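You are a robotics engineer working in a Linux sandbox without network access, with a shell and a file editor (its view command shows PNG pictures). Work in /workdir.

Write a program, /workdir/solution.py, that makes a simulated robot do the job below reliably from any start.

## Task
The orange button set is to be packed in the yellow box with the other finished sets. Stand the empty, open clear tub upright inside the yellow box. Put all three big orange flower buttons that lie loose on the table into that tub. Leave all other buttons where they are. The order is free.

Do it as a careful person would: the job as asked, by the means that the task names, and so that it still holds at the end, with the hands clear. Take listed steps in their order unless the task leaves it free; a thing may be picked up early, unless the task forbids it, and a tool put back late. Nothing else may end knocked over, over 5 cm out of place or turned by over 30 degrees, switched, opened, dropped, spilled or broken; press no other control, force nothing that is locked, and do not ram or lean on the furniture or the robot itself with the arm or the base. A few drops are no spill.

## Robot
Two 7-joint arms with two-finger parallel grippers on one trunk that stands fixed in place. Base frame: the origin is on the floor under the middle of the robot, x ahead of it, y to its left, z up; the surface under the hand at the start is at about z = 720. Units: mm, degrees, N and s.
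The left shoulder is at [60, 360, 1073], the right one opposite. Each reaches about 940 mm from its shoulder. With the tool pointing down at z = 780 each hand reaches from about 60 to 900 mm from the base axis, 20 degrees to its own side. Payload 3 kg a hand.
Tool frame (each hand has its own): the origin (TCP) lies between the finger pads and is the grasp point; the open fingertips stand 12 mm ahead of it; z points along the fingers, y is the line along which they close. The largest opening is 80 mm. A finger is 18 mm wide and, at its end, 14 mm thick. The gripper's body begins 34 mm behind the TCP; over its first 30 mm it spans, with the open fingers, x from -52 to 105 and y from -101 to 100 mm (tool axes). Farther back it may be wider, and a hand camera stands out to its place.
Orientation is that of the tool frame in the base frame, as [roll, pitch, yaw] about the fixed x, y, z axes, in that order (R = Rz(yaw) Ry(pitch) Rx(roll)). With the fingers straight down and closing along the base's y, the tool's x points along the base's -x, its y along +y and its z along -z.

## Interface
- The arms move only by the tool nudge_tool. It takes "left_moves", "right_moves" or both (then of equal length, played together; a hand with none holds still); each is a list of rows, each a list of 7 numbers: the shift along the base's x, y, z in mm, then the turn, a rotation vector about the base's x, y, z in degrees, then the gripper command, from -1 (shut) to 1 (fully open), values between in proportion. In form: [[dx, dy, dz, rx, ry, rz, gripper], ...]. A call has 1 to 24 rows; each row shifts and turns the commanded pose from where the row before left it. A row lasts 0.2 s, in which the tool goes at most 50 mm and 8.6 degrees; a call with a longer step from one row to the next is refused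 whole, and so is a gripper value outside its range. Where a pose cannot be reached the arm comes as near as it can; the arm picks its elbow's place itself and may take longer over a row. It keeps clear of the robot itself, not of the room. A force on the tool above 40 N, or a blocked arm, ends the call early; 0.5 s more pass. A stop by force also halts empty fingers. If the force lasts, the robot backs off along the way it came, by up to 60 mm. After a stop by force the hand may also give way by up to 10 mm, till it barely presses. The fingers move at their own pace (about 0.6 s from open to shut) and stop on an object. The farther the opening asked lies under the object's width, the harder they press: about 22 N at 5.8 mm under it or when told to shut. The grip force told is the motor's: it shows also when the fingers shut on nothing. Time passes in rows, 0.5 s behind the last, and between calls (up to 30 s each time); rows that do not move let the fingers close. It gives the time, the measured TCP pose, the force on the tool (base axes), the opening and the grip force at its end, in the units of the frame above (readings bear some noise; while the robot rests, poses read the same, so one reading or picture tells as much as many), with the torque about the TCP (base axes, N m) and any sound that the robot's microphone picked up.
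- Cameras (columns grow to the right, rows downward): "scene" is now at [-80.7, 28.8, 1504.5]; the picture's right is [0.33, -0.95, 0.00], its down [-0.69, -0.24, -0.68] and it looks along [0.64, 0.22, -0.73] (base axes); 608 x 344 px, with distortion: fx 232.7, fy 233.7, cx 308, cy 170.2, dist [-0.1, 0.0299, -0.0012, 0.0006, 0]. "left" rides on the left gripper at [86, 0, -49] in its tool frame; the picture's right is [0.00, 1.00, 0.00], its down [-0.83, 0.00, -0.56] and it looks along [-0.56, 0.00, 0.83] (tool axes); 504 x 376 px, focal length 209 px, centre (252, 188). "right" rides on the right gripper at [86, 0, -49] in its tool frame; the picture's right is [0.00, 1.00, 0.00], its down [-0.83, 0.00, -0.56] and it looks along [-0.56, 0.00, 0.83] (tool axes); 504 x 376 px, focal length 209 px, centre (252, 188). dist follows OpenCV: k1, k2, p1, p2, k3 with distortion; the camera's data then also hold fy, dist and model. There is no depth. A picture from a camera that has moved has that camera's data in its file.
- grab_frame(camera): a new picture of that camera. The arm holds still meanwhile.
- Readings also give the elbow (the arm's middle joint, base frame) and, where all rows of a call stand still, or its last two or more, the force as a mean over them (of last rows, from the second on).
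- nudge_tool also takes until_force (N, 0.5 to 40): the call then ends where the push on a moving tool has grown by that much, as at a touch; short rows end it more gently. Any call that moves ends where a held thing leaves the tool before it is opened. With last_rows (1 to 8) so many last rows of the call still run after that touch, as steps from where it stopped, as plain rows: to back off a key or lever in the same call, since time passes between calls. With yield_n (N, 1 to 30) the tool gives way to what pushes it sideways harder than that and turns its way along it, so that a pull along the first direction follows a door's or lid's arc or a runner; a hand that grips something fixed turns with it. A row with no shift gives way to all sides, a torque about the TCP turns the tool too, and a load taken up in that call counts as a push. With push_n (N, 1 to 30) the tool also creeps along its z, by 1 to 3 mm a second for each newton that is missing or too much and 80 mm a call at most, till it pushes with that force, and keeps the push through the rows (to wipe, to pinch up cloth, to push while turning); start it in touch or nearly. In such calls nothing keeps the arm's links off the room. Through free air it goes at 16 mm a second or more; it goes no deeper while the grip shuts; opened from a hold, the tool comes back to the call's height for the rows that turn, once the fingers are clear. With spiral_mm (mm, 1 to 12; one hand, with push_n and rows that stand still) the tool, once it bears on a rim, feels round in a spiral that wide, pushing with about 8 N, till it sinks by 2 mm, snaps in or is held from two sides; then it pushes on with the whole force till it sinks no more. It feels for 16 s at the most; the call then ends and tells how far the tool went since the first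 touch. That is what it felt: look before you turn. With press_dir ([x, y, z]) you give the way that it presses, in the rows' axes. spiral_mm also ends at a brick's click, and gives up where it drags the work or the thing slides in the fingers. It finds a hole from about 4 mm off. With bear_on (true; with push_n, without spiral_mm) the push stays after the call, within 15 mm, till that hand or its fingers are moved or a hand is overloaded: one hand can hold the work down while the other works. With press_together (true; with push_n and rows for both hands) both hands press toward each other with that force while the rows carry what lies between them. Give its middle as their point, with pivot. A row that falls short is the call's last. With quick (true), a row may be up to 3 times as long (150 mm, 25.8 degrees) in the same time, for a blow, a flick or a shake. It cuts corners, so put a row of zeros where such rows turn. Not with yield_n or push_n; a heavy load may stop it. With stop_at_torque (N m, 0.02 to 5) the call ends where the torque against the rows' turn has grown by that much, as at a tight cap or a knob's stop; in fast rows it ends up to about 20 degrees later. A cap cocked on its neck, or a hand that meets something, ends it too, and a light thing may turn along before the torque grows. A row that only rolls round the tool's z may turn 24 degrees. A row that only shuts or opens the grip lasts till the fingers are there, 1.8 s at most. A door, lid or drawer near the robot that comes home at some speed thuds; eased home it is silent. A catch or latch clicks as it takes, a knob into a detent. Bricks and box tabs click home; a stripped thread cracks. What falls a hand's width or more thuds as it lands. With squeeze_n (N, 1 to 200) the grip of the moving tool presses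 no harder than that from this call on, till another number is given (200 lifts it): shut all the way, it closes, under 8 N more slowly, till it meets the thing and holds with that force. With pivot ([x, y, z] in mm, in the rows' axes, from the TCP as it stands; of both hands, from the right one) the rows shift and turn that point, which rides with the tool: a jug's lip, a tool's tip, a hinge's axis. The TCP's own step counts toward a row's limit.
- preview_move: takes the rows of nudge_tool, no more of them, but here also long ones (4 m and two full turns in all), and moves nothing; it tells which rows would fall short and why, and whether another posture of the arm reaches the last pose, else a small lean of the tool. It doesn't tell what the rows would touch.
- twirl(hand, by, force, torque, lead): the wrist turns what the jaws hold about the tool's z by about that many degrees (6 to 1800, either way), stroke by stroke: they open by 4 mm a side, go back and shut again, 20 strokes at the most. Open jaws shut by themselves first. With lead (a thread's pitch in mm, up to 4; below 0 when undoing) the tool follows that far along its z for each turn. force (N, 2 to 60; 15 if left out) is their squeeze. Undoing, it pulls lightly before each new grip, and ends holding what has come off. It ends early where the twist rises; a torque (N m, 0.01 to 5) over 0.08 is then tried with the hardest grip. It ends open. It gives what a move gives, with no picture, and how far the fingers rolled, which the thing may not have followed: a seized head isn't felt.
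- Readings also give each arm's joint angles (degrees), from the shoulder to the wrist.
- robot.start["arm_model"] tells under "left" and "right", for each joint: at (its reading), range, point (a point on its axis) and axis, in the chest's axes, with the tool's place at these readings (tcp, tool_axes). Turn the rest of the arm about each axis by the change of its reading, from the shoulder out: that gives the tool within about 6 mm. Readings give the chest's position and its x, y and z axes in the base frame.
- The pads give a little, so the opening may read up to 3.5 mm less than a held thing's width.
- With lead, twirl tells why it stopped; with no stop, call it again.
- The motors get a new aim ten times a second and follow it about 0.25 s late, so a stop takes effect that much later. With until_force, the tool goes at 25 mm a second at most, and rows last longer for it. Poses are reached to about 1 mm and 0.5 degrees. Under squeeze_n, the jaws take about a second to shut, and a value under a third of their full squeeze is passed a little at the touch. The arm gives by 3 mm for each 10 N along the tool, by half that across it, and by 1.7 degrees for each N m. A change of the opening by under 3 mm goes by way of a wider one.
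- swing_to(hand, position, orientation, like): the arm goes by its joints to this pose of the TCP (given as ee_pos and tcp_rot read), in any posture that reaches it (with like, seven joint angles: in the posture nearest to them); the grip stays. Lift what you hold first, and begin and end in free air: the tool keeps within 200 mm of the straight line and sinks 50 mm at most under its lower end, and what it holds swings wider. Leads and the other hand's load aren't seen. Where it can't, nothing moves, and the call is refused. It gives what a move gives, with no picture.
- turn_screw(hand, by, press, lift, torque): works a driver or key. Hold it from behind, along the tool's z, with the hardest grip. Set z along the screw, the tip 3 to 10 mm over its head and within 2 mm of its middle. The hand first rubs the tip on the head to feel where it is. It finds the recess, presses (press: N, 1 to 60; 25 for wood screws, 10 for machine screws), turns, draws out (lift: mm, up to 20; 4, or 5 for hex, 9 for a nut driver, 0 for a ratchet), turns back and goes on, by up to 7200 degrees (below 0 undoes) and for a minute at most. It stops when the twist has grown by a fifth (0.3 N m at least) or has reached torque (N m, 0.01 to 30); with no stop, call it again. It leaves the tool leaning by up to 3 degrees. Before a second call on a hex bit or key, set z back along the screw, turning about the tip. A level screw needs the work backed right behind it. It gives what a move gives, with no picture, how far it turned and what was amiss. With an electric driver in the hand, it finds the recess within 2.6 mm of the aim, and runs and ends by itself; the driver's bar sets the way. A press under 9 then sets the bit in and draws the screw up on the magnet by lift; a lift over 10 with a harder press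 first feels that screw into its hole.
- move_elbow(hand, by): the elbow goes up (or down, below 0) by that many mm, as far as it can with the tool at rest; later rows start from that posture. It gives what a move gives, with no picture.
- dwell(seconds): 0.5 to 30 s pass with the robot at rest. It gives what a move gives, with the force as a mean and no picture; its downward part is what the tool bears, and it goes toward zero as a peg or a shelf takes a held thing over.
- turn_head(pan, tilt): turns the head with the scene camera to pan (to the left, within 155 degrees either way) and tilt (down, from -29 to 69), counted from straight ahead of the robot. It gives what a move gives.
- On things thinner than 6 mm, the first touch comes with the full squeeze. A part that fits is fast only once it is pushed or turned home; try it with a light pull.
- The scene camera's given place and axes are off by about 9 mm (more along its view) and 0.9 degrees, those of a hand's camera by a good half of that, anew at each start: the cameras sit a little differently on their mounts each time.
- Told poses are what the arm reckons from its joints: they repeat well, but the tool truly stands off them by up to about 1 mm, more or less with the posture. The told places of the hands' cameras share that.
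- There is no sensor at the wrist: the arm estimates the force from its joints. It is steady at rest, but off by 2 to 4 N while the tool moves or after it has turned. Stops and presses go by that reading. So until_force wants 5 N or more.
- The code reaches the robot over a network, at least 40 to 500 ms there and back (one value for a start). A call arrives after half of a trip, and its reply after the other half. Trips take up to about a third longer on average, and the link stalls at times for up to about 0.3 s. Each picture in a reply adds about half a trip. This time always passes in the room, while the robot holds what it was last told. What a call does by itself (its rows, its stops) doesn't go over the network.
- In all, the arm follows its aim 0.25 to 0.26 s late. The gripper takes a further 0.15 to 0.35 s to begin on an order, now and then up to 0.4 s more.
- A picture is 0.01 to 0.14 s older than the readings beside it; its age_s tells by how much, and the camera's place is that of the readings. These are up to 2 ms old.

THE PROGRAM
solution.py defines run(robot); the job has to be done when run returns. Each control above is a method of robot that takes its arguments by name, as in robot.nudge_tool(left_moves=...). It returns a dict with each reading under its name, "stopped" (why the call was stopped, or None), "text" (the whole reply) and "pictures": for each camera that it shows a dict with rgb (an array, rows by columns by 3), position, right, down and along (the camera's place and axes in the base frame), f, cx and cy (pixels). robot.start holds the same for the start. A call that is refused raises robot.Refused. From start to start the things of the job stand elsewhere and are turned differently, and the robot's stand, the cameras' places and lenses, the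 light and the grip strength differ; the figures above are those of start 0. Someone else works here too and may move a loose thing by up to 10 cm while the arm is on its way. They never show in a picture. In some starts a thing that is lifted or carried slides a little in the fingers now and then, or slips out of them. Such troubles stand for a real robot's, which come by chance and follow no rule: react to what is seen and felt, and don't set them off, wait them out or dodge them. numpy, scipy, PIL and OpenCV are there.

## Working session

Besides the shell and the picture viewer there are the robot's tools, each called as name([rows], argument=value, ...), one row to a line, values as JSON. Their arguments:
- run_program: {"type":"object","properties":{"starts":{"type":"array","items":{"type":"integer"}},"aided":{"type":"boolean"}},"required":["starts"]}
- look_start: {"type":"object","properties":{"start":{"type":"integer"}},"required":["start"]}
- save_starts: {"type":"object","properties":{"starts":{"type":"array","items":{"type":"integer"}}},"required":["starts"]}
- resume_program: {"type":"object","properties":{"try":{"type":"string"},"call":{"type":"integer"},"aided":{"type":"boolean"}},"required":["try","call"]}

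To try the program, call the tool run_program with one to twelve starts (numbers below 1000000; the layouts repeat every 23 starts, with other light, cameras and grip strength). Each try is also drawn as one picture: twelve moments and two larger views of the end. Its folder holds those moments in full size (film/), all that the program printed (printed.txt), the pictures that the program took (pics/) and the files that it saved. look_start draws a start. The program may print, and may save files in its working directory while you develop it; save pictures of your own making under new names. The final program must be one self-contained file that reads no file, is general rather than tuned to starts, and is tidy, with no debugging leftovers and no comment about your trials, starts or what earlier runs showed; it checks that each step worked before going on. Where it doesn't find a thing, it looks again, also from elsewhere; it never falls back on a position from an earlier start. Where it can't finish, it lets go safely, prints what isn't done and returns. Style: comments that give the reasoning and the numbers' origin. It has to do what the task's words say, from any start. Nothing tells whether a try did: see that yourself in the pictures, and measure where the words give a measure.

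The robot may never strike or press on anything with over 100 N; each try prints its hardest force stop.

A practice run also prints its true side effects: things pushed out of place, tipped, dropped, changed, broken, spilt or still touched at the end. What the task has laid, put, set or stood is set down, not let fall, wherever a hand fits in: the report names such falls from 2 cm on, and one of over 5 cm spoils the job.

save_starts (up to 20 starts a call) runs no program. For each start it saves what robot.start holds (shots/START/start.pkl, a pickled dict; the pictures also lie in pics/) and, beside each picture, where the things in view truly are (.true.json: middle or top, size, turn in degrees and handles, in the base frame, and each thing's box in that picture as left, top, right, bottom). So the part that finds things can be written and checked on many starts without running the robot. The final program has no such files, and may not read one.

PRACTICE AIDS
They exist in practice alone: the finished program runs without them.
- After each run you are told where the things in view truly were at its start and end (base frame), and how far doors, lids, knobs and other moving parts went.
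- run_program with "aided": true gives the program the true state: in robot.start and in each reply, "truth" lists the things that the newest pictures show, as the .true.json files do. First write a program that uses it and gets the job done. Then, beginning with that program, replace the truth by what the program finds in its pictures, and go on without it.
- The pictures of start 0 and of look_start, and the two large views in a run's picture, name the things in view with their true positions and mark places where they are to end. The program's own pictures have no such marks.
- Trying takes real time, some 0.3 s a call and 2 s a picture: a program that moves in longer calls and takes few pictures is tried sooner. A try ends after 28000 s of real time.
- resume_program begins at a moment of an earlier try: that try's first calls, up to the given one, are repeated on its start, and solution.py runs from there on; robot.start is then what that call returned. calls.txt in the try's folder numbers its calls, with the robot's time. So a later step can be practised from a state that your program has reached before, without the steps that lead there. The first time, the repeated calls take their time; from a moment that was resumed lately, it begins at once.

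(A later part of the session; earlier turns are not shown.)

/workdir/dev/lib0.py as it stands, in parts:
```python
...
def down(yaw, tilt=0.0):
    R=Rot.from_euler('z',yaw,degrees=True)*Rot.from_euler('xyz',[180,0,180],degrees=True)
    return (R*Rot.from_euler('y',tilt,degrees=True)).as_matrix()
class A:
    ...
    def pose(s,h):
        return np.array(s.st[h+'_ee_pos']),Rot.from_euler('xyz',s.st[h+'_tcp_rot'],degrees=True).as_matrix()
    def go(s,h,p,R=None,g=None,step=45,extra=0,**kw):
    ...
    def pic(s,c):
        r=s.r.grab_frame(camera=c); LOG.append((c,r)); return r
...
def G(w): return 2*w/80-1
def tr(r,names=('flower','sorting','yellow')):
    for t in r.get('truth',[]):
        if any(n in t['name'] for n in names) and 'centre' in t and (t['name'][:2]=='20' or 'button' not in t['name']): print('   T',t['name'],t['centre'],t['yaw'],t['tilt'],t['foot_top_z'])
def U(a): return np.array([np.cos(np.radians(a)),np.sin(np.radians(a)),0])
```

View /workdir/dev/a.png

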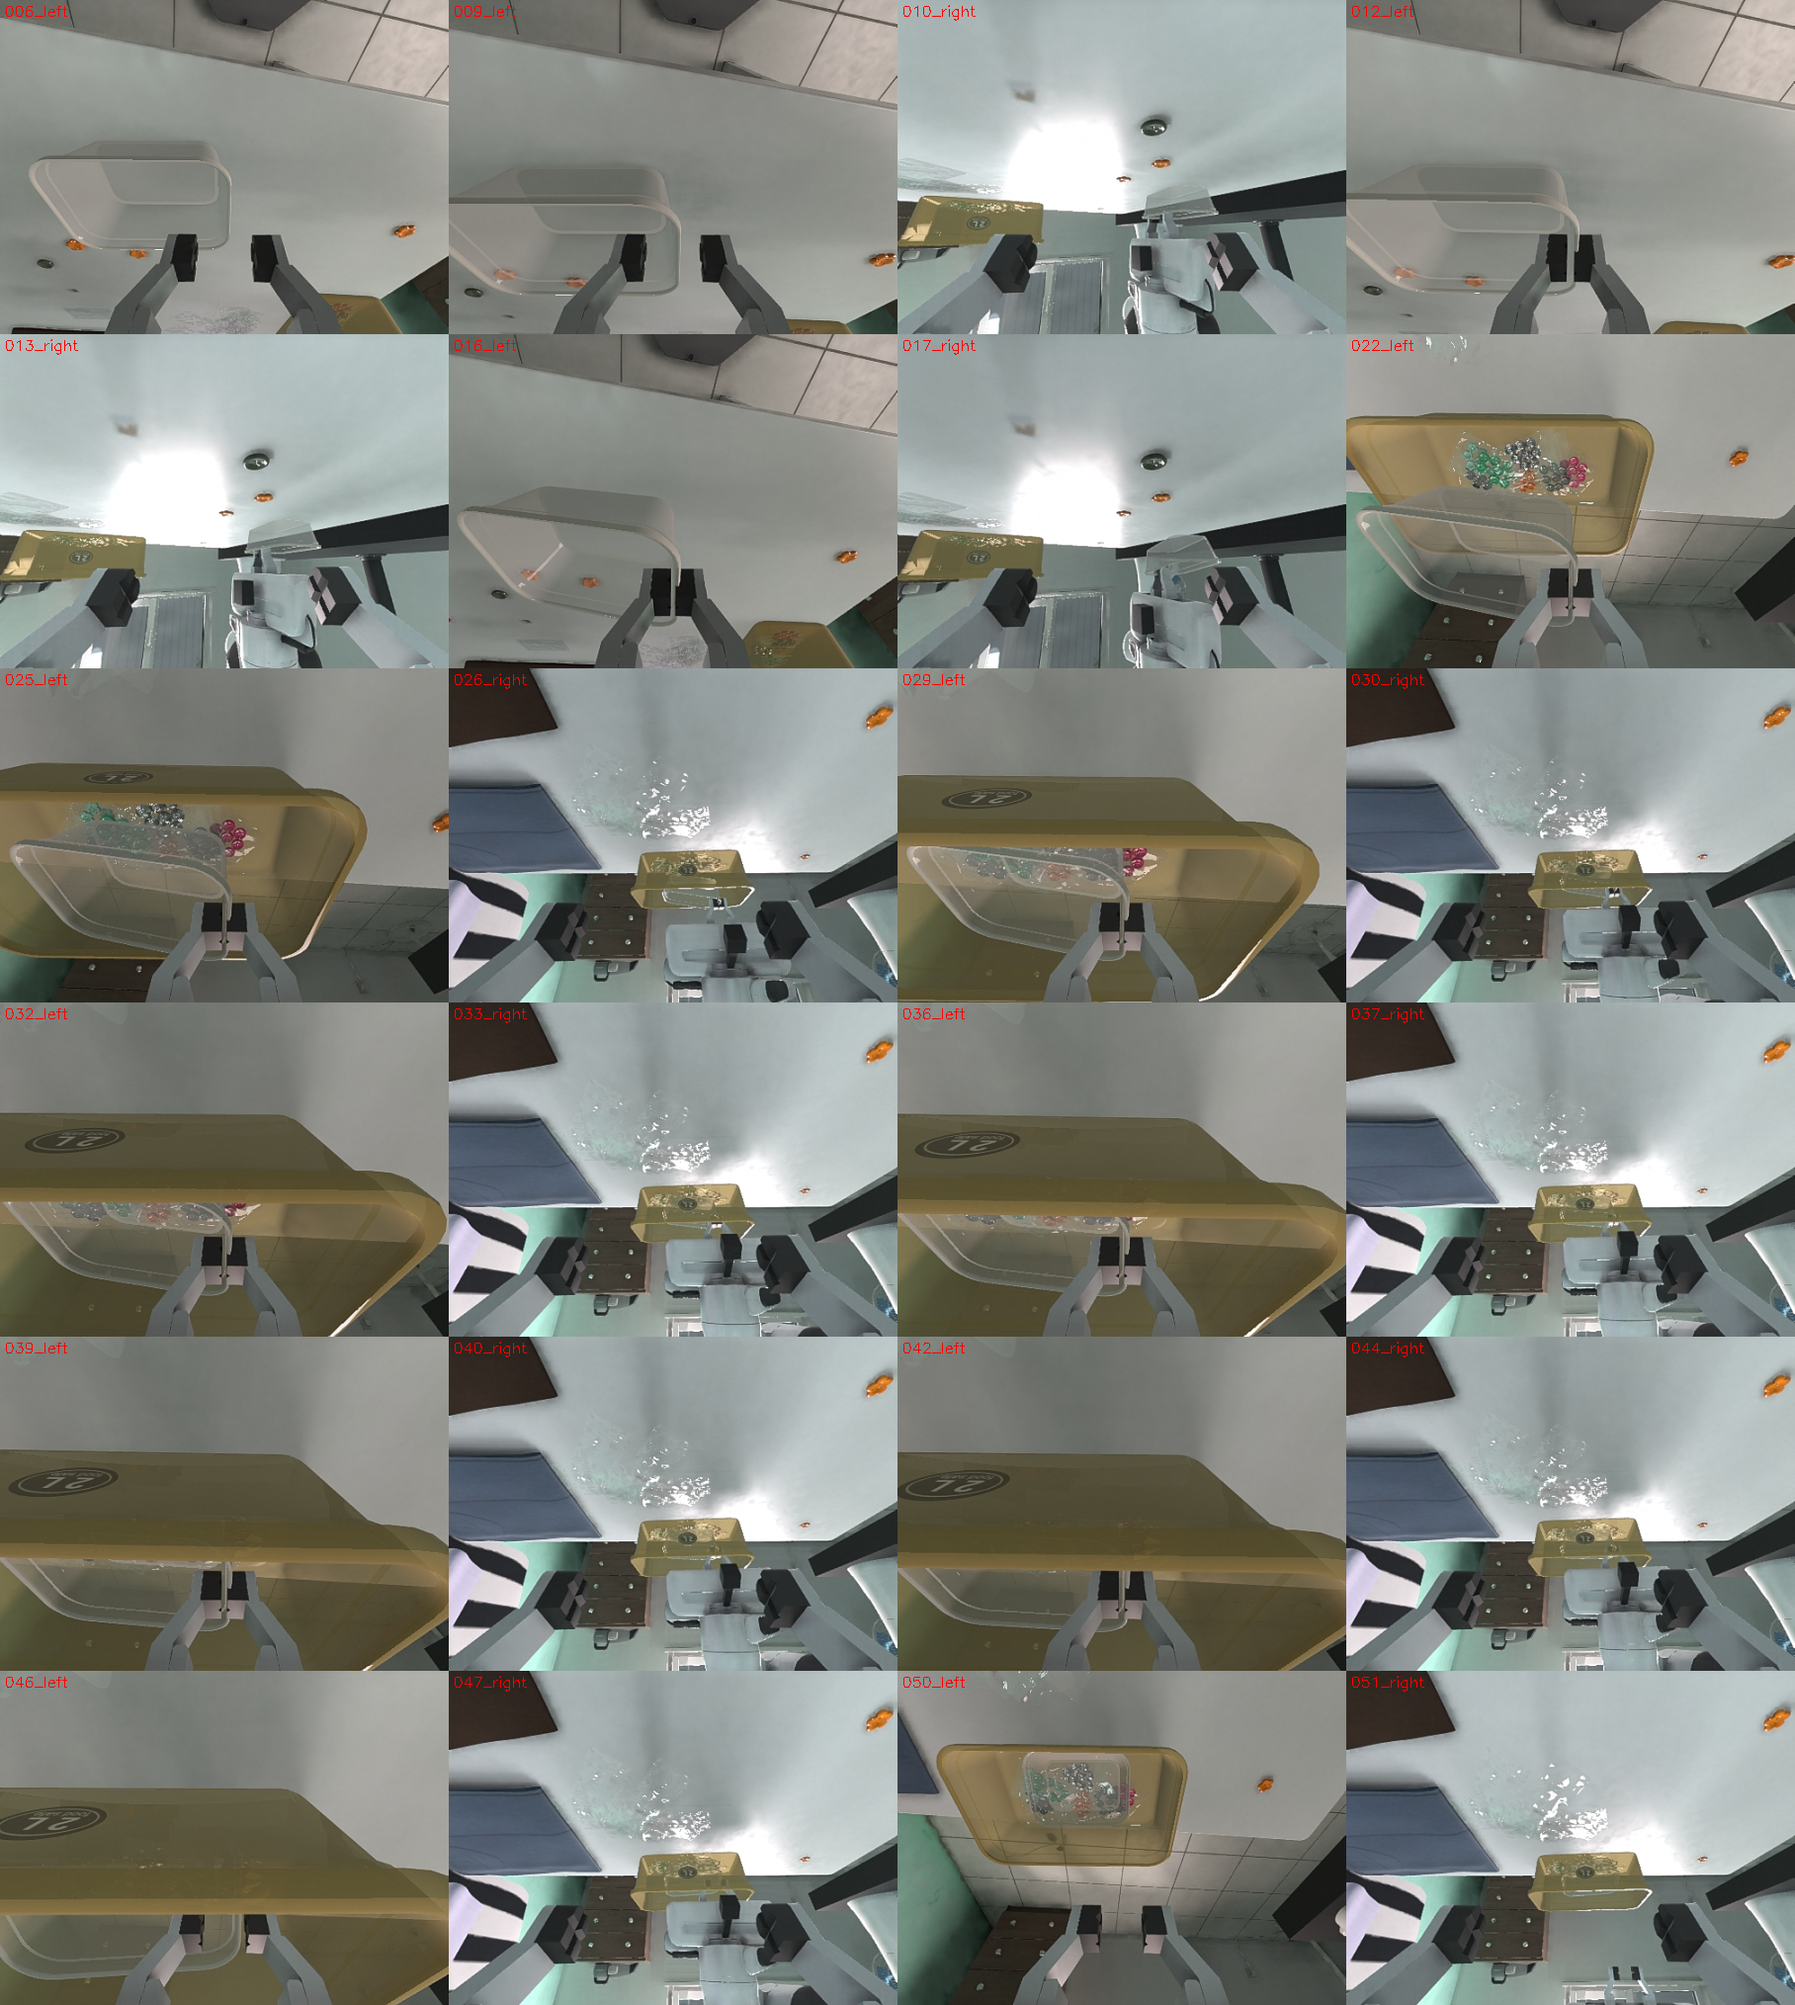

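```bash
cd /workdir; ls runs; cat > dev/pile.py <<'E'
import pickle, json, numpy as np
# all things in the box, in the box's frame (u along the length, v across)
seen={}
for s in range(23):
    th={}
    for c in ['scene','left','right']:
        for t in json.load(open(f'shots/{s}/pics/000_{c}.true.json'))['things']:
            th[(t['name'],tuple(t.get('centre',t.get('top'))))]=t
    b=[t for t in th.values() if t['name']=='yellow box'][0]
    c=np.array(b.get('top',b.get('centre')))[:2]; a=np.radians(b['yaw']+90)
    R=np.array([[np.cos(a),np.sin(a)],[-np.sin(a),np.cos(a)]])
    for t in th.values():
        if 'button bag' in t['name']:
            print(s,b['yaw'],t['name'],(R@(np.array(t['centre'][:2])-c)).round(),t['centre'][2],[(*(R@(np.array(k[:2])-c)).round().astype(int).tolist(),int(k[2])) for k in t['corners']],t['top_z'])
E
python dev/pile.py | sort -k3,3 -s | awk '{k=$3; if (c[k]++<3) print}'
python - <<'E'
import pickle
L=pickle.load(open('/workdir/runs/005_start0/log.pkl','rb'))
for i,(c,r) in enumerate(L):
    if c!='left' and i<len(L)-1: continue
    for t in r['truth']:
        if 'button bag' in t['name']: print(i,c,t['name'],t['centre'],t['own_corners'],t['top_z'])
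E
```

```text
003_start0
004_start0
005_start0
5 97.0 black button bag [45. 19.] 726.0 [(4, 1, 727), (80, -16, 724), (91, 35, 726), (16, 53, 729)] 731.0
14 93.0 black button bag [45. 19.] 726.0 [(4, 2, 727), (79, -16, 724), (91, 34, 726), (16, 52, 729)] 731.0
5 97.0 green button bag [47. -3.] 732.0 [(-2, -3, 729), (65, -42, 726), (91, 1, 736), (24, 40, 738)] 739.0
14 93.0 green button bag [47. -2.] 732.0 [(-2, -3, 729), (65, -42, 726), (91, 1, 736), (24, 41, 738)] 739.0
17 -87.0 green button bag [47. -2.] 732.0 [(91, 1, 736), (24, 41, 738), (-2, -3, 729), (65, -42, 726)] 739.0
0 -86.0 grey button bag [-30.  -1.] 727.0 [(4, -28, 722), (-17, 46, 724), (-66, 33, 732), (-45, -42, 727)] 733.0
1 -87.0 grey button bag [-30.  -0.] 727.0 [(5, -27, 722), (-17, 47, 724), (-66, 33, 732), (-45, -42, 727)] 733.0
5 97.0 grey button bag [-30.  -0.] 727.0 [(-66, 32, 732), (-45, -42, 727), (5, -28, 722), (-16, 46, 724)] 733.0
5 97.0 mint button bag [42.  3.] 729.0 [(-2, 0, 729), (63, -41, 723), (91, 2, 732), (26, 44, 734)] 734.0
14 93.0 mint button bag [42.  3.] 729.0 [(-2, 0, 729), (63, -41, 723), (91, 1, 732), (26, 44, 734)] 734.0
0 -86.0 orange button bag [-9. 13.] 728.0 [(38, 3, 722), (20, 52, 726), (-51, 24, 734), (-34, -25, 729)] 736.0
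2 -87.0 orange button bag [-9. 14.] 728.0 [(38, 5, 722), (20, 52, 726), (-52, 24, 734), (-33, -24, 729)] 736.0
5 97.0 orange button bag [-9. 13.] 728.0 [(-52, 23, 734), (-33, -24, 729), (39, 4, 722), (19, 52, 726)] 736.0
1 -87.0 pink button bag [-42.  -2.] 724.0 [(2, -3, 723), (-59, 45, 725), (-91, 5, 727), (-30, -43, 723)] 728.0
5 97.0 pink button bag [-43.  -2.] 724.0 [(-91, 4, 727), (-31, -45, 723), (2, -3, 723), (-59, 45, 724)] 728.0
7 -87.0 pink button bag [-42.  -2.] 724.0 [(2, -3, 723), (-59, 45, 725), (-91, 5, 727), (-30, -43, 723)] 728.0
0 -86.0 silver button bag [ -7. -12.] 732.0 [(41, -23, 730), (25, 24, 743), (-49, 1, 736), (-33, -46, 724)] 743.0
2 -87.0 silver button bag [ -8. -11.] 732.0 [(41, -21, 731), (23, 26, 744), (-49, 2, 736), (-32, -45, 724)] 744.0
3 94.0 silver button bag [ -7. -12.] 732.0 [(-49, 1, 736), (-33, -47, 724), (40, -24, 730), (25, 23, 743)] 743.0
3 left pink button bag [600.0, 166.0, 724.0] [[580.0, 212.0, 724.0], [551.0, 169.0, 727.0], [615.0, 125.0, 723.0], [644.0, 167.0, 722.0]] 728.0
7 left grey button bag [612.0, 168.0, 727.0] [[622.0, 216.0, 724.0], [574.0, 199.0, 732.0], [600.0, 126.0, 727.0], [648.0, 143.0, 722.0]] 733.0
7 left silver button bag [636.0, 159.0, 732.0] [[684.0, 151.0, 730.0], [665.0, 197.0, 743.0], [593.0, 169.0, 736.0], [612.0, 123.0, 724.0]] 743.0
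8 left grey button bag [612.0, 168.0, 727.0] [[622.0, 216.0, 724.0], [574.0, 199.0, 732.0], [600.0, 126.0, 727.0], [648.0, 143.0, 722.0]] 733.0
8 left pink button bag [600.0, 166.0, 724.0] [[580.0, 212.0, 724.0], [551.0, 169.0, 727.0], [615.0, 125.0, 723.0], [644.0, 167.0, 722.0]] 728.0
10 left pink button bag [600.0, 166.0, 724.0] [[580.0, 212.0, 724.0], [551.0, 169.0, 727.0], [615.0, 125.0, 723.0], [644.0, 167.0, 723.0]] 728.0
10 left grey button bag [612.0, 168.0, 727.0] [[622.0, 216.0, 724.0], [574.0, 199.0, 732.0], [600.0, 126.0, 727.0], [648.0, 143.0, 722.0]] 733.0
12 left pink button bag [600.0, 166.0, 724.0] [[580.0, 212.0, 724.0], [551.0, 169.0, 727.0], [615.0, 125.0, 723.0], [644.0, 167.0, 723.0]] 728.0
12 left grey button bag [612.0, 168.0, 727.0] [[622.0, 216.0, 724.0], [574.0, 199.0, 732.0], [600.0, 126.0, 727.0], [648.0, 143.0, 722.0]] 733.0
14 left pink button bag [600.0, 166.0, 724.0] [[580.0, 212.0, 724.0], [551.0, 169.0, 727.0], [615.0, 125.0, 723.0], [644.0, 167.0, 723.0]] 728.0
14 left grey button bag [612.0, 168.0, 727.0] [[622.0, 216.0, 724.0], [574.0, 199.0, 732.0], [600.0, 126.0, 727.0], [648.0, 143.0, 722.0]] 733.0
16 left pink button bag [600.0, 166.0, 724.0] [[580.0, 212.0, 724.0], [551.0, 169.0, 727.0], [615.0, 125.0, 723.0], [644.0, 167.0, 722.0]] 728.0
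16 left grey button bag [612.0, 168.0, 727.0] [[622.0, 216.0, 724.0], [574.0, 199.0, 732.0], [600.0, 126.0, 727.0], [648.0, 143.0, 722.0]] 733.0
18 left pink button bag [600.0, 166.0, 724.0] [[581.0, 212.0, 725.0], [551.0, 169.0, 727.0], [615.0, 125.0, 723.0], [644.0, 167.0, 722.0]] 728.0
18 left grey button bag [612.0, 168.0, 727.0] [[622.0, 216.0, 724.0], [574.0, 199.0, 732.0], [600.0, 126.0, 727.0], [649.0, 143.0, 722.0]] 732.0
20 left pink button bag [600.0, 166.0, 724.0] [[581.0, 212.0, 725.0], [551.0, 169.0, 726.0], [615.0, 125.0, 722.0], [645.0, 167.0, 723.0]] 727.0
20 left grey button bag [612.0, 168.0, 727.0] [[622.0, 216.0, 726.0], [574.0, 198.0, 731.0], [600.0, 126.0, 724.0], [649.0, 143.0, 722.0]] 732.0
22 left grey button bag [612.0, 168.0, 727.0] [[622.0, 216.0, 725.0], [574.0, 198.0, 731.0], [600.0, 126.0, 724.0], [649.0, 143.0, 722.0]] 732.0
23 right grey button bag [612.0, 168.0, 726.0] [[622.0, 216.0, 725.0], [574.0, 198.0, 731.0], [600.0, 126.0, 724.0], [649.0, 143.0, 722.0]] 732.0
```

View /workdir/runs/005_start0/film.png

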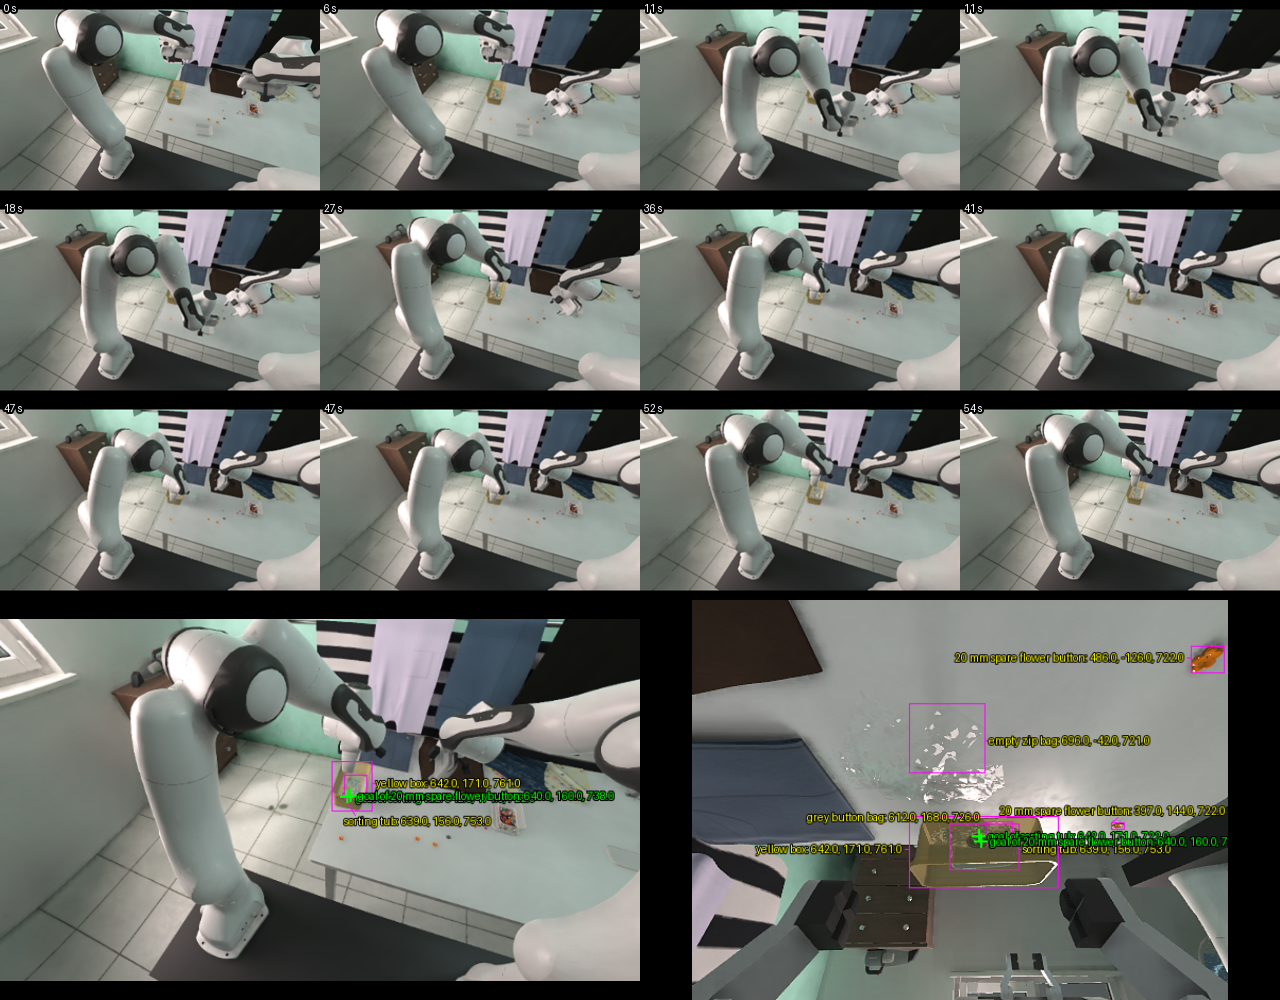

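```bash
cd /workdir; sed -n 14,26p runs/005_start0/calls.txt; cat > dev/exp_place.py <<'E'
def run(robot):
    a=A(robot); a.g['left']=-1
    c=np.array([642,171,0.]); u=U(4); v=U(94)
    yaw=94 if END>0 else -86
    p=c+(UO-END*52)*u+VO*v
    R=down(yaw)@Rot.from_euler('x',TH,degrees=True).as_matrix()
    a.go('left',p+[0,0,880],R,step=20)
    a.go('left',p+[0,0,ZT+25],R,step=20)
    r=a.go('left',p+[0,0,ZT],R,step=2,until_force=6)
    tr(a.pic('left'),('sorting',))
    if SOFT:
        a.go('left',p+[0,0,ZT],R,squeeze_n=SOFT,extra=3)
        tr(a.pic('left'),('sorting',))
    a.go('left',a.pose('left')[0],R,G(12),extra=3)
    tr(a.pic('left'),('sorting',))
    a.go('left',p+[0,0,ZT+40]-R[:,2]*[40,40,0],R,step=5)
    a.go('left',p+[0,0,900],R,step=25)
    robot.dwell(seconds=3)
    tr(a.pic('left'),('sorting',))
E
cat > dev/mk.sh <<'E'
#!/bin/bash
cat /workdir/dev/lib0.py > /workdir/solution.py; echo "$2" >> /workdir/solution.py; cat /workdir/dev/$1 >> /workdir/solution.py
E
chmod +x dev/mk.sh; dev/mk.sh exp_place.py "END=1;UO=0;VO=0;TH=7;ZT=782;SOFT=0"; python - <<'E'
import sys; sys.path.insert(0,'/workdir')
from solution import *
print(down(94)@Rot.from_euler('x',7,degrees=True).as_matrix())
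E
```

```text
14 19.2 s grab_frame
15 20.9 s nudge_tool
16 22.7 s nudge_tool
17 26.7 s nudge_tool
18 27.1 s grab_frame
19 29.1 s nudge_tool
20 30.7 s nudge_tool
21 31.0 s grab_frame
22 31.4 s grab_frame
23 35.9 s nudge_tool
24 36.2 s grab_frame
25 36.6 s grab_frame
26 38.9 s nudge_tool
[[ 6.97564737e-02 -9.90128359e-01  1.21572476e-01]
 [-9.97564050e-01 -6.92365196e-02  8.50117565e-03]
 [ 1.23259516e-32 -1.21869343e-01 -9.92546152e-01]]
```

resume_program(try="005_start0", call=17, aided=true)

```text
start 0: the program ran to its end; ended at 44 s after 10 calls; force stops 0; side effects: none; picture: runs/006_start0/film.png
truly, at the start (base frame, mm): sorting tub middle [369.0, -98.0, 740.0], turned -171.0 degrees; yellow box top [642.0, 171.0, 722.0], turned -86.0 degrees; 20 mm spare flower button middle [481.0, -192.0, 722.0], turned -166.0 degrees; 20 mm spare flower button middle [486.0, -126.0, 722.0], turned -66.0 degrees; yellow box middle [642.0, 171.0, 761.0], turned -86.0 degrees; silver button bag middle [636.0, 159.0, 732.0], its own corners [[684.0, 151.0, 730.0], [665.0, 197.0, 743.0], [593.0, 169.0, 736.0], [612.0, 123.0, 724.0]], 100% lying open; 12 mm domed button middle [633.0, 164.0, 732.0], turned -77.0 degrees; 12 mm button middle [596.0, 185.0, 729.0], turned -59.0 degrees; 12 mm button middle [607.0, 182.0, 729.0], turned -59.0 degrees; 12 mm button middle [600.0, 172.0, 729.0], turned -75.0 degrees; 18 mm spare button middle [530.0, -240.0, 722.0], turned -90.0 degrees; 12 mm button middle [603.0, 195.0, 727.0], turned -52.0 degrees; grey button bag middle [612.0, 168.0, 727.0], its own corners [[622.0, 216.0, 724.0], [574.0, 199.0, 732.0], [600.0, 126.0, 727.0], [648.0, 143.0, 722.0]], 100% lying open; orange button bag middle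 [632.0, 183.0, 728.0], its own corners [[680.0, 177.0, 722.0], [658.0, 224.0, 726.0], [589.0, 191.0, 734.0], [610.0, 144.0, 729.0]], 100% lying open; 12 mm domed button middle [642.0, 156.0, 729.0], turned -77.0 degrees; 12 mm button middle [614.0, 198.0, 725.0], turned -74.0 degrees
truly, at the end (base frame, mm): sorting tub middle [643.0, 157.0, 752.0], turned -86.0 degrees; yellow box top [642.0, 171.0, 722.0], turned -86.0 degrees; 20 mm spare flower button middle [481.0, -192.0, 722.0], turned -166.0 degrees; 20 mm spare flower button middle [397.0, 144.0, 722.0], turned 157.0 degrees; 20 mm spare flower button middle [486.0, -126.0, 722.0], turned -66.0 degrees; yellow box middle [642.0, 171.0, 761.0], turned -86.0 degrees; 12 mm button middle [600.0, 172.0, 729.0], turned -75.0 degrees; 12 mm button middle [596.0, 185.0, 729.0], turned -60.0 degrees; 12 mm button middle [608.0, 182.0, 729.0], turned -55.0 degrees; 12 mm button middle [612.0, 169.0, 728.0], turned -69.0 degrees; grey button bag middle [612.0, 168.0, 727.0], its own corners [[622.0, 216.0, 725.0], [574.0, 199.0, 732.0], [599.0, 126.0, 725.0], [648.0, 143.0, 722.0]], 100% lying open; 12 mm domed button middle [633.0, 163.0, 731.0], turned -74.0 degrees; 12 mm button middle [603.0, 195.0, 727.0], turned -52.0 degrees; 12 mm button middle [587.0, 161.0, 724.0], turned -64.0 degrees; 12 mm button middle [587.0, 174.0, 724.0], turned -89.0 degrees; 12 mm button middle [598.0, 166.0, 724.0], turned -58.0 degrees
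go left [590.1 167.4 880. ] -> [590.2, 166.9, 880.4] [-173.3, -0.2, -85.7] [0.6, 2.7, 0.4] 2.3 None [] 27.9
go left [590.1 167.4 807. ] -> [590.4, 167.4, 806.6] [-172.8, 0.0, -85.9] [0.4, 1.6, 0.2] 2.3 None [] 29.6
go left [590.1 167.4 782. ] -> [590.4, 167.6, 781.4] [-172.8, 0.0, -86.1] [1.7, -0.9, 1.0] 2.3 None [] 33.0
   T sorting tub [643.0, 171.0, 759.0] -86.0 3 [736.0, 782.0]
go left [590.4 167.6 781.4] -> [590.5, 167.5, 781.7] [-173.3, -0.2, -86.1] [-0.8, -0.7, 0.6] 12.2 None [] 35.1
   T sorting tub [642.0, 156.0, 753.0] -86.0 12 [724.0, 781.0]
go left [585.3 167.  822. ] -> [584.8, 166.6, 822.2] [-173.0, 0.1, -86.1] [-0.5, -0.2, 0.5] 12.2 None [] 38.2
go left [590.1 167.4 900. ] -> [590.4, 167.2, 900.4] [-173.0, 0.2, -86.1] [0.0, -1.5, -0.8] 12.2 None [] 39.8
   T sorting tub [643.0, 157.0, 752.0] -86.0 12 [724.0, 781.0]
```

```bash
cd /workdir; dev/mk.sh exp_place.py "END=-1;UO=-40;VO=0;TH=7;ZT=779;SOFT=0"
```

```text
(no output)
```

resume_program(try="005_start0", call=17, aided=true)

```text
start 0: the program ran to its end; ended at 48 s after 10 calls; force stops 0; side effects: none; picture: runs/007_start0/film.png
truly, at the start (base frame, mm): sorting tub middle [369.0, -98.0, 740.0], turned -171.0 degrees; yellow box top [642.0, 171.0, 722.0], turned -86.0 degrees; 20 mm spare flower button middle [481.0, -192.0, 722.0], turned -166.0 degrees; 20 mm spare flower button middle [486.0, -126.0, 722.0], turned -66.0 degrees; yellow box middle [642.0, 171.0, 761.0], turned -86.0 degrees; silver button bag middle [636.0, 159.0, 732.0], its own corners [[684.0, 151.0, 730.0], [665.0, 197.0, 743.0], [593.0, 169.0, 736.0], [612.0, 123.0, 724.0]], 100% lying open; 12 mm domed button middle [633.0, 164.0, 732.0], turned -77.0 degrees; 12 mm button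 middle [596.0, 185.0, 729.0], turned -59.0 degrees; 12 mm button middle [607.0, 182.0, 729.0], turned -59.0 degrees; 12 mm button middle [600.0, 172.0, 729.0], turned -75.0 degrees; 18 mm spare button middle [530.0, -240.0, 722.0], turned -90.0 degrees; 12 mm button middle [603.0, 195.0, 727.0], turned -52.0 degrees; grey button bag middle [612.0, 168.0, 727.0], its own corners [[622.0, 216.0, 724.0], [574.0, 199.0, 732.0], [600.0, 126.0, 727.0], [648.0, 143.0, 722.0]], 100% lying open; orange button bag middle [632.0, 183.0, 728.0], its own corners [[680.0, 177.0, 722.0], [658.0, 224.0, 726.0], [589.0, 191.0, 734.0], [610.0, 144.0, 729.0]], 100% lying open; 12 mm domed button middle [642.0, 156.0, 729.0], turned -77.0 degrees; 12 mm button middle [614.0, 198.0, 725.0], turned -74.0 degrees
truly, at the end (base frame, mm): sorting tub middle [599.0, 164.0, 752.0], turned 95.0 degrees; yellow box top [642.0, 171.0, 722.0], turned -86.0 degrees; 20 mm spare flower button middle [481.0, -192.0, 722.0], turned -166.0 degrees; 20 mm spare flower button middle [397.0, 144.0, 722.0], turned 157.0 degrees; 20 mm spare flower button middle [486.0, -126.0, 722.0], turned -66.0 degrees; yellow box middle [642.0, 171.0, 761.0], turned -86.0 degrees; 12 mm button middle [669.0, 191.0, 734.0], turned -70.0 degrees; 12 mm button middle [680.0, 187.0, 735.0], turned -71.0 degrees; 12 mm button middle [663.0, 182.0, 732.0], turned -63.0 degrees; 12 mm button middle [675.0, 176.0, 733.0], turned -73.0 degrees; 12 mm domed button middle [644.0, 166.0, 732.0], turned -79.0 degrees; silver button bag middle [636.0, 159.0, 731.0], its own corners [[684.0, 150.0, 730.0], [665.0, 196.0, 742.0], [593.0, 170.0, 732.0], [612.0, 122.0, 724.0]], 100% lying open; 12 mm button middle [665.0, 170.0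, 731.0], turned -68.0 degrees; 12 mm domed button middle [633.0, 163.0, 731.0], turned -78.0 degrees; green button bag middle [689.0, 171.0, 732.0], its own corners [[664.0, 213.0, 738.0], [640.0, 168.0, 729.0], [710.0, 133.0, 726.0], [733.0, 178.0, 736.0]], 100% lying open; 12 mm domed button middle [653.0, 159.0, 730.0], turned -74.0 degrees
go left [654.  171.8 880. ] -> [653.6, 171.3, 880.3] [-173.1, -0.1, 94.4] [-2.7, -1.2, 1.9] 2.3 None [] 32.0
go left [654.  171.8 804. ] -> [653.7, 171.9, 803.8] [-173.2, -0.2, 94.0] [-2.0, -2.6, 1.4] 2.3 None [] 33.6
go left [654.  171.8 779. ] -> [654.3, 172.1, 779.2] [-172.8, 0.0, 94.0] [1.8, 2.0, 0.3] 2.3 None [] 37.0
   T sorting tub [602.0, 168.0, 756.0] 94.0 3 [734.0, 779.0]
go left [654.3 172.1 779.2] -> [654.2, 172.1, 778.7] [-173.1, 0.0, 94.0] [0.6, 0.2, 1.6] 12.2 None [] 39.1
   T sorting tub [599.0, 164.0, 752.0] 95.0 9 [722.0, 783.0]
go left [658.8 172.2 819. ] -> [658.4, 171.6, 819.3] [-173.0, 0.0, 94.0] [0.7, 0.8, -0.9] 12.2 None [] 42.2
go left [654.  171.8 900. ] -> [653.9, 172.3, 900.4] [-173.0, 0.1, 94.0] [0.3, 0.8, -1.8] 12.2 None [] 43.9
   T sorting tub [599.0, 164.0, 752.0] 95.0 9 [722.0, 783.0]
```

```bash
cd /workdir; dev/mk.sh exp_place.py "END=1;UO=0;VO=13;TH=7;ZT=782;SOFT=0"
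```

```text
(no output)
```

resume_program(try="005_start0", call=17, aided=true)

```text
start 0: the program ran to its end; ended at 44 s after 10 calls; force stops 0; side effects: none; picture: runs/008_start0/film.png
truly, at the start (base frame, mm): sorting tub middle [369.0, -98.0, 740.0], turned -171.0 degrees; yellow box top [642.0, 171.0, 722.0], turned -86.0 degrees; 20 mm spare flower button middle [481.0, -192.0, 722.0], turned -166.0 degrees; 20 mm spare flower button middle [486.0, -126.0, 722.0], turned -66.0 degrees; yellow box middle [642.0, 171.0, 761.0], turned -86.0 degrees; silver button bag middle [636.0, 159.0, 732.0], its own corners [[684.0, 151.0, 730.0], [665.0, 197.0, 743.0], [593.0, 169.0, 736.0], [612.0, 123.0, 724.0]], 100% lying open; 12 mm domed button middle [633.0, 164.0, 732.0], turned -77.0 degrees; 12 mm button middle [596.0, 185.0, 729.0], turned -59.0 degrees; 12 mm button middle [607.0, 182.0, 729.0], turned -59.0 degrees; 12 mm button middle [600.0, 172.0, 729.0], turned -75.0 degrees; 18 mm spare button middle [530.0, -240.0, 722.0], turned -90.0 degrees; 12 mm button middle [603.0, 195.0, 727.0], turned -52.0 degrees; grey button bag middle [612.0, 168.0, 727.0], its own corners [[622.0, 216.0, 724.0], [574.0, 199.0, 732.0], [600.0, 126.0, 727.0], [648.0, 143.0, 722.0]], 100% lying open; orange button bag middle [632.0, 183.0, 728.0], its own corners [[680.0, 177.0, 722.0], [658.0, 224.0, 726.0], [589.0, 191.0, 734.0], [610.0, 144.0, 729.0]], 100% lying open; 12 mm domed button middle [642.0, 156.0, 729.0], turned -77.0 degrees; 12 mm button middle [614.0, 198.0, 725.0], turned -74.0 degrees
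truly, at the end (base frame, mm): sorting tub middle [640.0, 184.0, 755.0], turned -86.0 degrees; yellow box top [642.0, 171.0, 722.0], turned -86.0 degrees; 20 mm spare flower button middle [481.0, -192.0, 722.0], turned -166.0 degrees; 20 mm spare flower button middle [397.0, 144.0, 722.0], turned 157.0 degrees; 20 mm spare flower button middle [486.0, -126.0, 722.0], turned -66.0 degrees; yellow box middle [642.0, 171.0, 761.0], turned -86.0 degrees; 12 mm button middle [596.0, 185.0, 729.0], turned -59.0 degrees; 12 mm button middle [600.0, 172.0, 729.0], turned -75.0 degrees; 12 mm button middle [607.0, 182.0, 729.0], turned -60.0 degrees; 12 mm button middle [611.0, 168.0, 728.0], turned -72.0 degrees; 12 mm button middle [604.0, 195.0, 727.0], turned -52.0 degrees; grey button bag middle [612.0, 168.0, 727.0], its own corners [[622.0, 216.0, 724.0], [574.0, 199.0, 732.0], [600.0, 126.0, 727.0], [648.0, 143.0, 722.0]], 100% lying open; 12 mm domed button middle [632.0, 162.0, 731.0], turned -77.0 degrees; 12 mm button middle [588.0, 173.0, 724.0], turned -88.0 degrees; 12 mm button middle [584.0, 191.0, 724.0], turned -68.0 degrees; 12 mm button middle [577.0, 181.0, 724.0], turned -80.0 degrees
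go left [589.2 180.3 880. ] -> [589.7, 179.9, 880.4] [-173.2, -0.1, -85.8] [-1.0, 2.9, -0.1] 2.3 None [] 27.8
go left [589.2 180.3 807. ] -> [588.9, 180.2, 806.9] [-172.8, -0.1, -85.8] [0.0, 3.6, -1.3] 2.3 None [] 29.4
go left [589.2 180.3 782. ] -> [589.0, 180.6, 782.1] [-172.9, 0.0, -86.3] [0.6, -1.4, 1.8] 2.3 None [] 32.8
   T sorting tub [641.0, 184.0, 759.0] -86.0 3 [736.0, 782.0]
go left [589.  180.6 782.1] -> [589.1, 180.6, 782.2] [-173.3, -0.1, -85.8] [-1.7, -1.0, 2.1] 12.2 None [] 34.9
   T sorting tub [640.0, 184.0, 755.0] -86.0 2 [732.0, 777.0]
go left [584.4 180.  822. ] -> [584.1, 179.3, 821.4] [-172.8, 0.0, -85.8] [-1.7, -1.5, 1.7] 12.2 None [] 38.0
go left [589.2 180.3 900. ] -> [590.0, 180.5, 900.9] [-173.3, 0.2, -86.4] [-1.3, -1.7, 0.4] 12.2 None [] 39.6
   T sorting tub [640.0, 184.0, 755.0] -86.0 3 [732.0, 777.0]
```

```bash
cd /workdir; dev/mk.sh exp_place.py "END=-1;UO=-43;VO=12;TH=7;ZT=779;SOFT=0"
```

```text
(no output)
```

resume_program(try="005_start0", call=17, aided=true)

```text
start 0: the program ran to its end; ended at 48 s after 10 calls; force stops 0; side effects: none; picture: runs/009_start0/film.png
truly, at the start (base frame, mm): sorting tub middle [369.0, -98.0, 740.0], turned -171.0 degrees; yellow box top [642.0, 171.0, 722.0], turned -86.0 degrees; 20 mm spare flower button middle [481.0, -192.0, 722.0], turned -166.0 degrees; 20 mm spare flower button middle [486.0, -126.0, 722.0], turned -66.0 degrees; yellow box middle [642.0, 171.0, 761.0], turned -86.0 degrees; silver button bag middle [636.0, 159.0, 732.0], its own corners [[684.0, 151.0, 730.0], [665.0, 197.0, 743.0], [593.0, 169.0, 736.0], [612.0, 123.0, 724.0]], 100% lying open; 12 mm domed button middle [633.0, 164.0, 732.0], turned -77.0 degrees; 12 mm button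 middle [596.0, 185.0, 729.0], turned -59.0 degrees; 12 mm button middle [607.0, 182.0, 729.0], turned -59.0 degrees; 12 mm button middle [600.0, 172.0, 729.0], turned -75.0 degrees; 18 mm spare button middle [530.0, -240.0, 722.0], turned -90.0 degrees; 12 mm button middle [603.0, 195.0, 727.0], turned -52.0 degrees; grey button bag middle [612.0, 168.0, 727.0], its own corners [[622.0, 216.0, 724.0], [574.0, 199.0, 732.0], [600.0, 126.0, 727.0], [648.0, 143.0, 722.0]], 100% lying open; orange button bag middle [632.0, 183.0, 728.0], its own corners [[680.0, 177.0, 722.0], [658.0, 224.0, 726.0], [589.0, 191.0, 734.0], [610.0, 144.0, 729.0]], 100% lying open; 12 mm domed button middle [642.0, 156.0, 729.0], turned -77.0 degrees; 12 mm button middle [614.0, 198.0, 725.0], turned -74.0 degrees
truly, at the end (base frame, mm): sorting tub middle [602.0, 160.0, 750.0], turned 105.0 degrees; yellow box top [642.0, 171.0, 722.0], turned -86.0 degrees; 20 mm spare flower button middle [481.0, -192.0, 722.0], turned -166.0 degrees; 20 mm spare flower button middle [397.0, 144.0, 722.0], turned 157.0 degrees; 20 mm spare flower button middle [486.0, -126.0, 722.0], turned -66.0 degrees; yellow box middle [642.0, 171.0, 761.0], turned -86.0 degrees; 12 mm button middle [675.0, 193.0, 733.0], turned -68.0 degrees; 12 mm button middle [670.0, 182.0, 731.0], turned -66.0 degrees; 12 mm button middle [685.0, 187.0, 734.0], turned -71.0 degrees; 12 mm button middle [681.0, 176.0, 732.0], turned -67.0 degrees; silver button bag middle [643.0, 158.0, 730.0], its own corners [[691.0, 144.0, 729.0], [677.0, 193.0, 738.0], [602.0, 173.0, 732.0], [616.0, 124.0, 723.0]], 100% lying open; 12 mm button middle [671.0, 171.0, 729.0], turned -66.0 degrees; 12 mm domed button middle [648.0, 162.0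, 729.0], turned -78.0 degrees; orange button bag middle [638.0, 185.0, 727.0], its own corners [[686.0, 179.0, 722.0], [665.0, 226.0, 727.0], [595.0, 194.0, 733.0], [616.0, 147.0, 726.0]], 100% lying open; green button bag middle [696.0, 171.0, 732.0], its own corners [[670.0, 213.0, 737.0], [647.0, 168.0, 728.0], [716.0, 132.0, 726.0], [739.0, 177.0, 736.0]], 100% lying open; 12 mm domed button middle [637.0, 159.0, 729.0], turned -31.0 degrees
go left [650.1 183.6 880. ] -> [635.4, 178.4, 880.3] [-174.4, -2.5, 140.4] [0.4, -0.4, 0.6] 0.0 stopped in row 18 (left hand): the held thing left the tool; the commanded pose is now the measured one [] 31.1
go left [650.1 183.6 804. ] -> [650.3, 182.7, 803.6] [-172.8, -0.2, 93.7] [-3.3, -4.1, 0.9] 0.0 None [] 33.1
go left [650.1 183.6 779. ] -> [650.6, 184.9, 779.2] [-173.1, 0.1, 94.3] [1.2, 1.0, 0.0] 0.0 None [] 36.5
   T sorting tub [600.0, 165.0, 755.0] 118.0 8 [726.0, 783.0]
go left [650.6 184.9 779.2] -> [650.5, 185.0, 779.3] [-173.1, 0.1, 94.3] [1.7, 2.2, -0.3] 11.9 None [] 38.6
   T sorting tub [605.0, 165.0, 754.0] 118.0 8 [726.0, 782.0]
go left [655.  183.9 819. ] -> [654.7, 184.4, 819.1] [-173.1, 0.1, 93.8] [0.9, 1.6, -1.3] 11.9 None [] 41.5
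go left [650.1 183.6 900. ] -> [650.8, 183.3, 900.4] [-172.7, -0.2, 93.9] [1.9, 2.5, -0.8] 11.9 None [] 43.2
   T sorting tub [602.0, 160.0, 750.0] 105.0 10 [719.0, 781.0]
```

```bash
cd /workdir; dev/mk.sh exp_place.py "END=1;UO=43;VO=12;TH=7;ZT=782;SOFT=0"
```

```text
(no output)
```

resume_program(try="005_start0", call=17, aided=true)

```text
start 0: the program ran to its end; ended at 45 s after 10 calls; force stops 0; side effects: none; picture: runs/010_start0/film.png
truly, at the start (base frame, mm): sorting tub middle [369.0, -98.0, 740.0], turned -171.0 degrees; yellow box top [642.0, 171.0, 722.0], turned -86.0 degrees; 20 mm spare flower button middle [481.0, -192.0, 722.0], turned -166.0 degrees; 20 mm spare flower button middle [486.0, -126.0, 722.0], turned -66.0 degrees; yellow box middle [642.0, 171.0, 761.0], turned -86.0 degrees; silver button bag middle [636.0, 159.0, 732.0], its own corners [[684.0, 151.0, 730.0], [665.0, 197.0, 743.0], [593.0, 169.0, 736.0], [612.0, 123.0, 724.0]], 100% lying open; 12 mm domed button middle [633.0, 164.0, 732.0], turned -77.0 degrees; 12 mm button middle [596.0, 185.0, 729.0], turned -59.0 degrees; 12 mm button middle [607.0, 182.0, 729.0], turned -59.0 degrees; 12 mm button middle [600.0, 172.0, 729.0], turned -75.0 degrees; 18 mm spare button middle [530.0, -240.0, 722.0], turned -90.0 degrees; 12 mm button middle [603.0, 195.0, 727.0], turned -52.0 degrees; grey button bag middle [612.0, 168.0, 727.0], its own corners [[622.0, 216.0, 724.0], [574.0, 199.0, 732.0], [600.0, 126.0, 727.0], [648.0, 143.0, 722.0]], 100% lying open; orange button bag middle [632.0, 183.0, 728.0], its own corners [[680.0, 177.0, 722.0], [658.0, 224.0, 726.0], [589.0, 191.0, 734.0], [610.0, 144.0, 729.0]], 100% lying open; 12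 mm domed button middle [642.0, 156.0, 729.0], turned -77.0 degrees; 12 mm button middle [614.0, 198.0, 725.0], turned -74.0 degrees
truly, at the end (base frame, mm): sorting tub middle [686.0, 189.0, 755.0], turned -86.0 degrees; yellow box top [642.0, 171.0, 722.0], turned -86.0 degrees; 20 mm spare flower button middle [481.0, -192.0, 722.0], turned -166.0 degrees; 20 mm spare flower button middle [486.0, -126.0, 722.0], turned -66.0 degrees; yellow box middle [642.0, 171.0, 761.0], turned -86.0 degrees; 12 mm domed button middle [643.0, 167.0, 732.0], turned -78.0 degrees; silver button bag middle [636.0, 159.0, 732.0], its own corners [[684.0, 151.0, 732.0], [665.0, 198.0, 736.0], [593.0, 169.0, 736.0], [612.0, 122.0, 729.0]], 100% lying open; 12 mm domed button middle [632.0, 163.0, 731.0], turned -78.0 degrees; 12 mm button middle [663.0, 182.0, 732.0], turned -63.0 degrees; 12 mm domed button middle [652.0, 160.0, 731.0], turned -72.0 degrees; 12 mm button middle [668.0, 192.0, 732.0], turned -71.0 degrees; orange button bag middle [632.0, 183.0, 728.0], its own corners [[680.0, 177.0, 722.0], [658.0, 224.0, 726.0], [589.0, 191.0, 734.0], [610.0, 144.0, 730.0]], 100% lying open; 12 mm button middle [607.0, 182.0, 729.0], turned -59.0 degrees; 12 mm button middle [664.0, 171.0, 731.0], turned -67.0 degrees; 12 mm button middle [674.0, 177.0, 733.0], turned -73.0 degrees; 12 mm domed button middle [631.0, 152.0, 730.0], turned -78.0 degrees
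go left [632.2 182.3 880. ] -> [632.2, 181.8, 880.5] [-173.2, -0.3, -85.7] [0.0, 0.0, -1.5] 2.3 None [] 28.2
go left [632.2 182.3 807. ] -> [632.5, 182.5, 806.5] [-173.0, 0.1, -85.9] [-0.2, 1.4, -1.1] 2.3 None [] 29.9
go left [632.2 182.3 782. ] -> [632.8, 182.3, 781.2] [-173.0, 0.1, -85.9] [-2.2, -0.2, 1.5] 2.3 None [] 33.4
   T sorting tub [685.0, 186.0, 758.0] -86.0 3 [735.0, 781.0]
go left [632.8 182.3 781.2] -> [632.6, 182.3, 781.4] [-173.0, 0.1, -86.4] [-2.4, 1.0, 0.4] 12.2 None [] 35.5
   T sorting tub [686.0, 189.0, 755.0] -86.0 7 [727.0, 784.0]
go left [627.3 182.  822. ] -> [626.8, 182.0, 822.2] [-172.9, 0.0, -85.9] [-1.8, 2.8, -0.3] 12.2 None [] 38.6
go left [632.2 182.3 900. ] -> [632.4, 183.2, 900.5] [-172.9, 0.0, -85.9] [-0.7, 0.4, -0.1] 12.2 None [] 40.3
   T sorting tub [686.0, 189.0, 755.0] -86.0 7 [727.0, 784.0]
```

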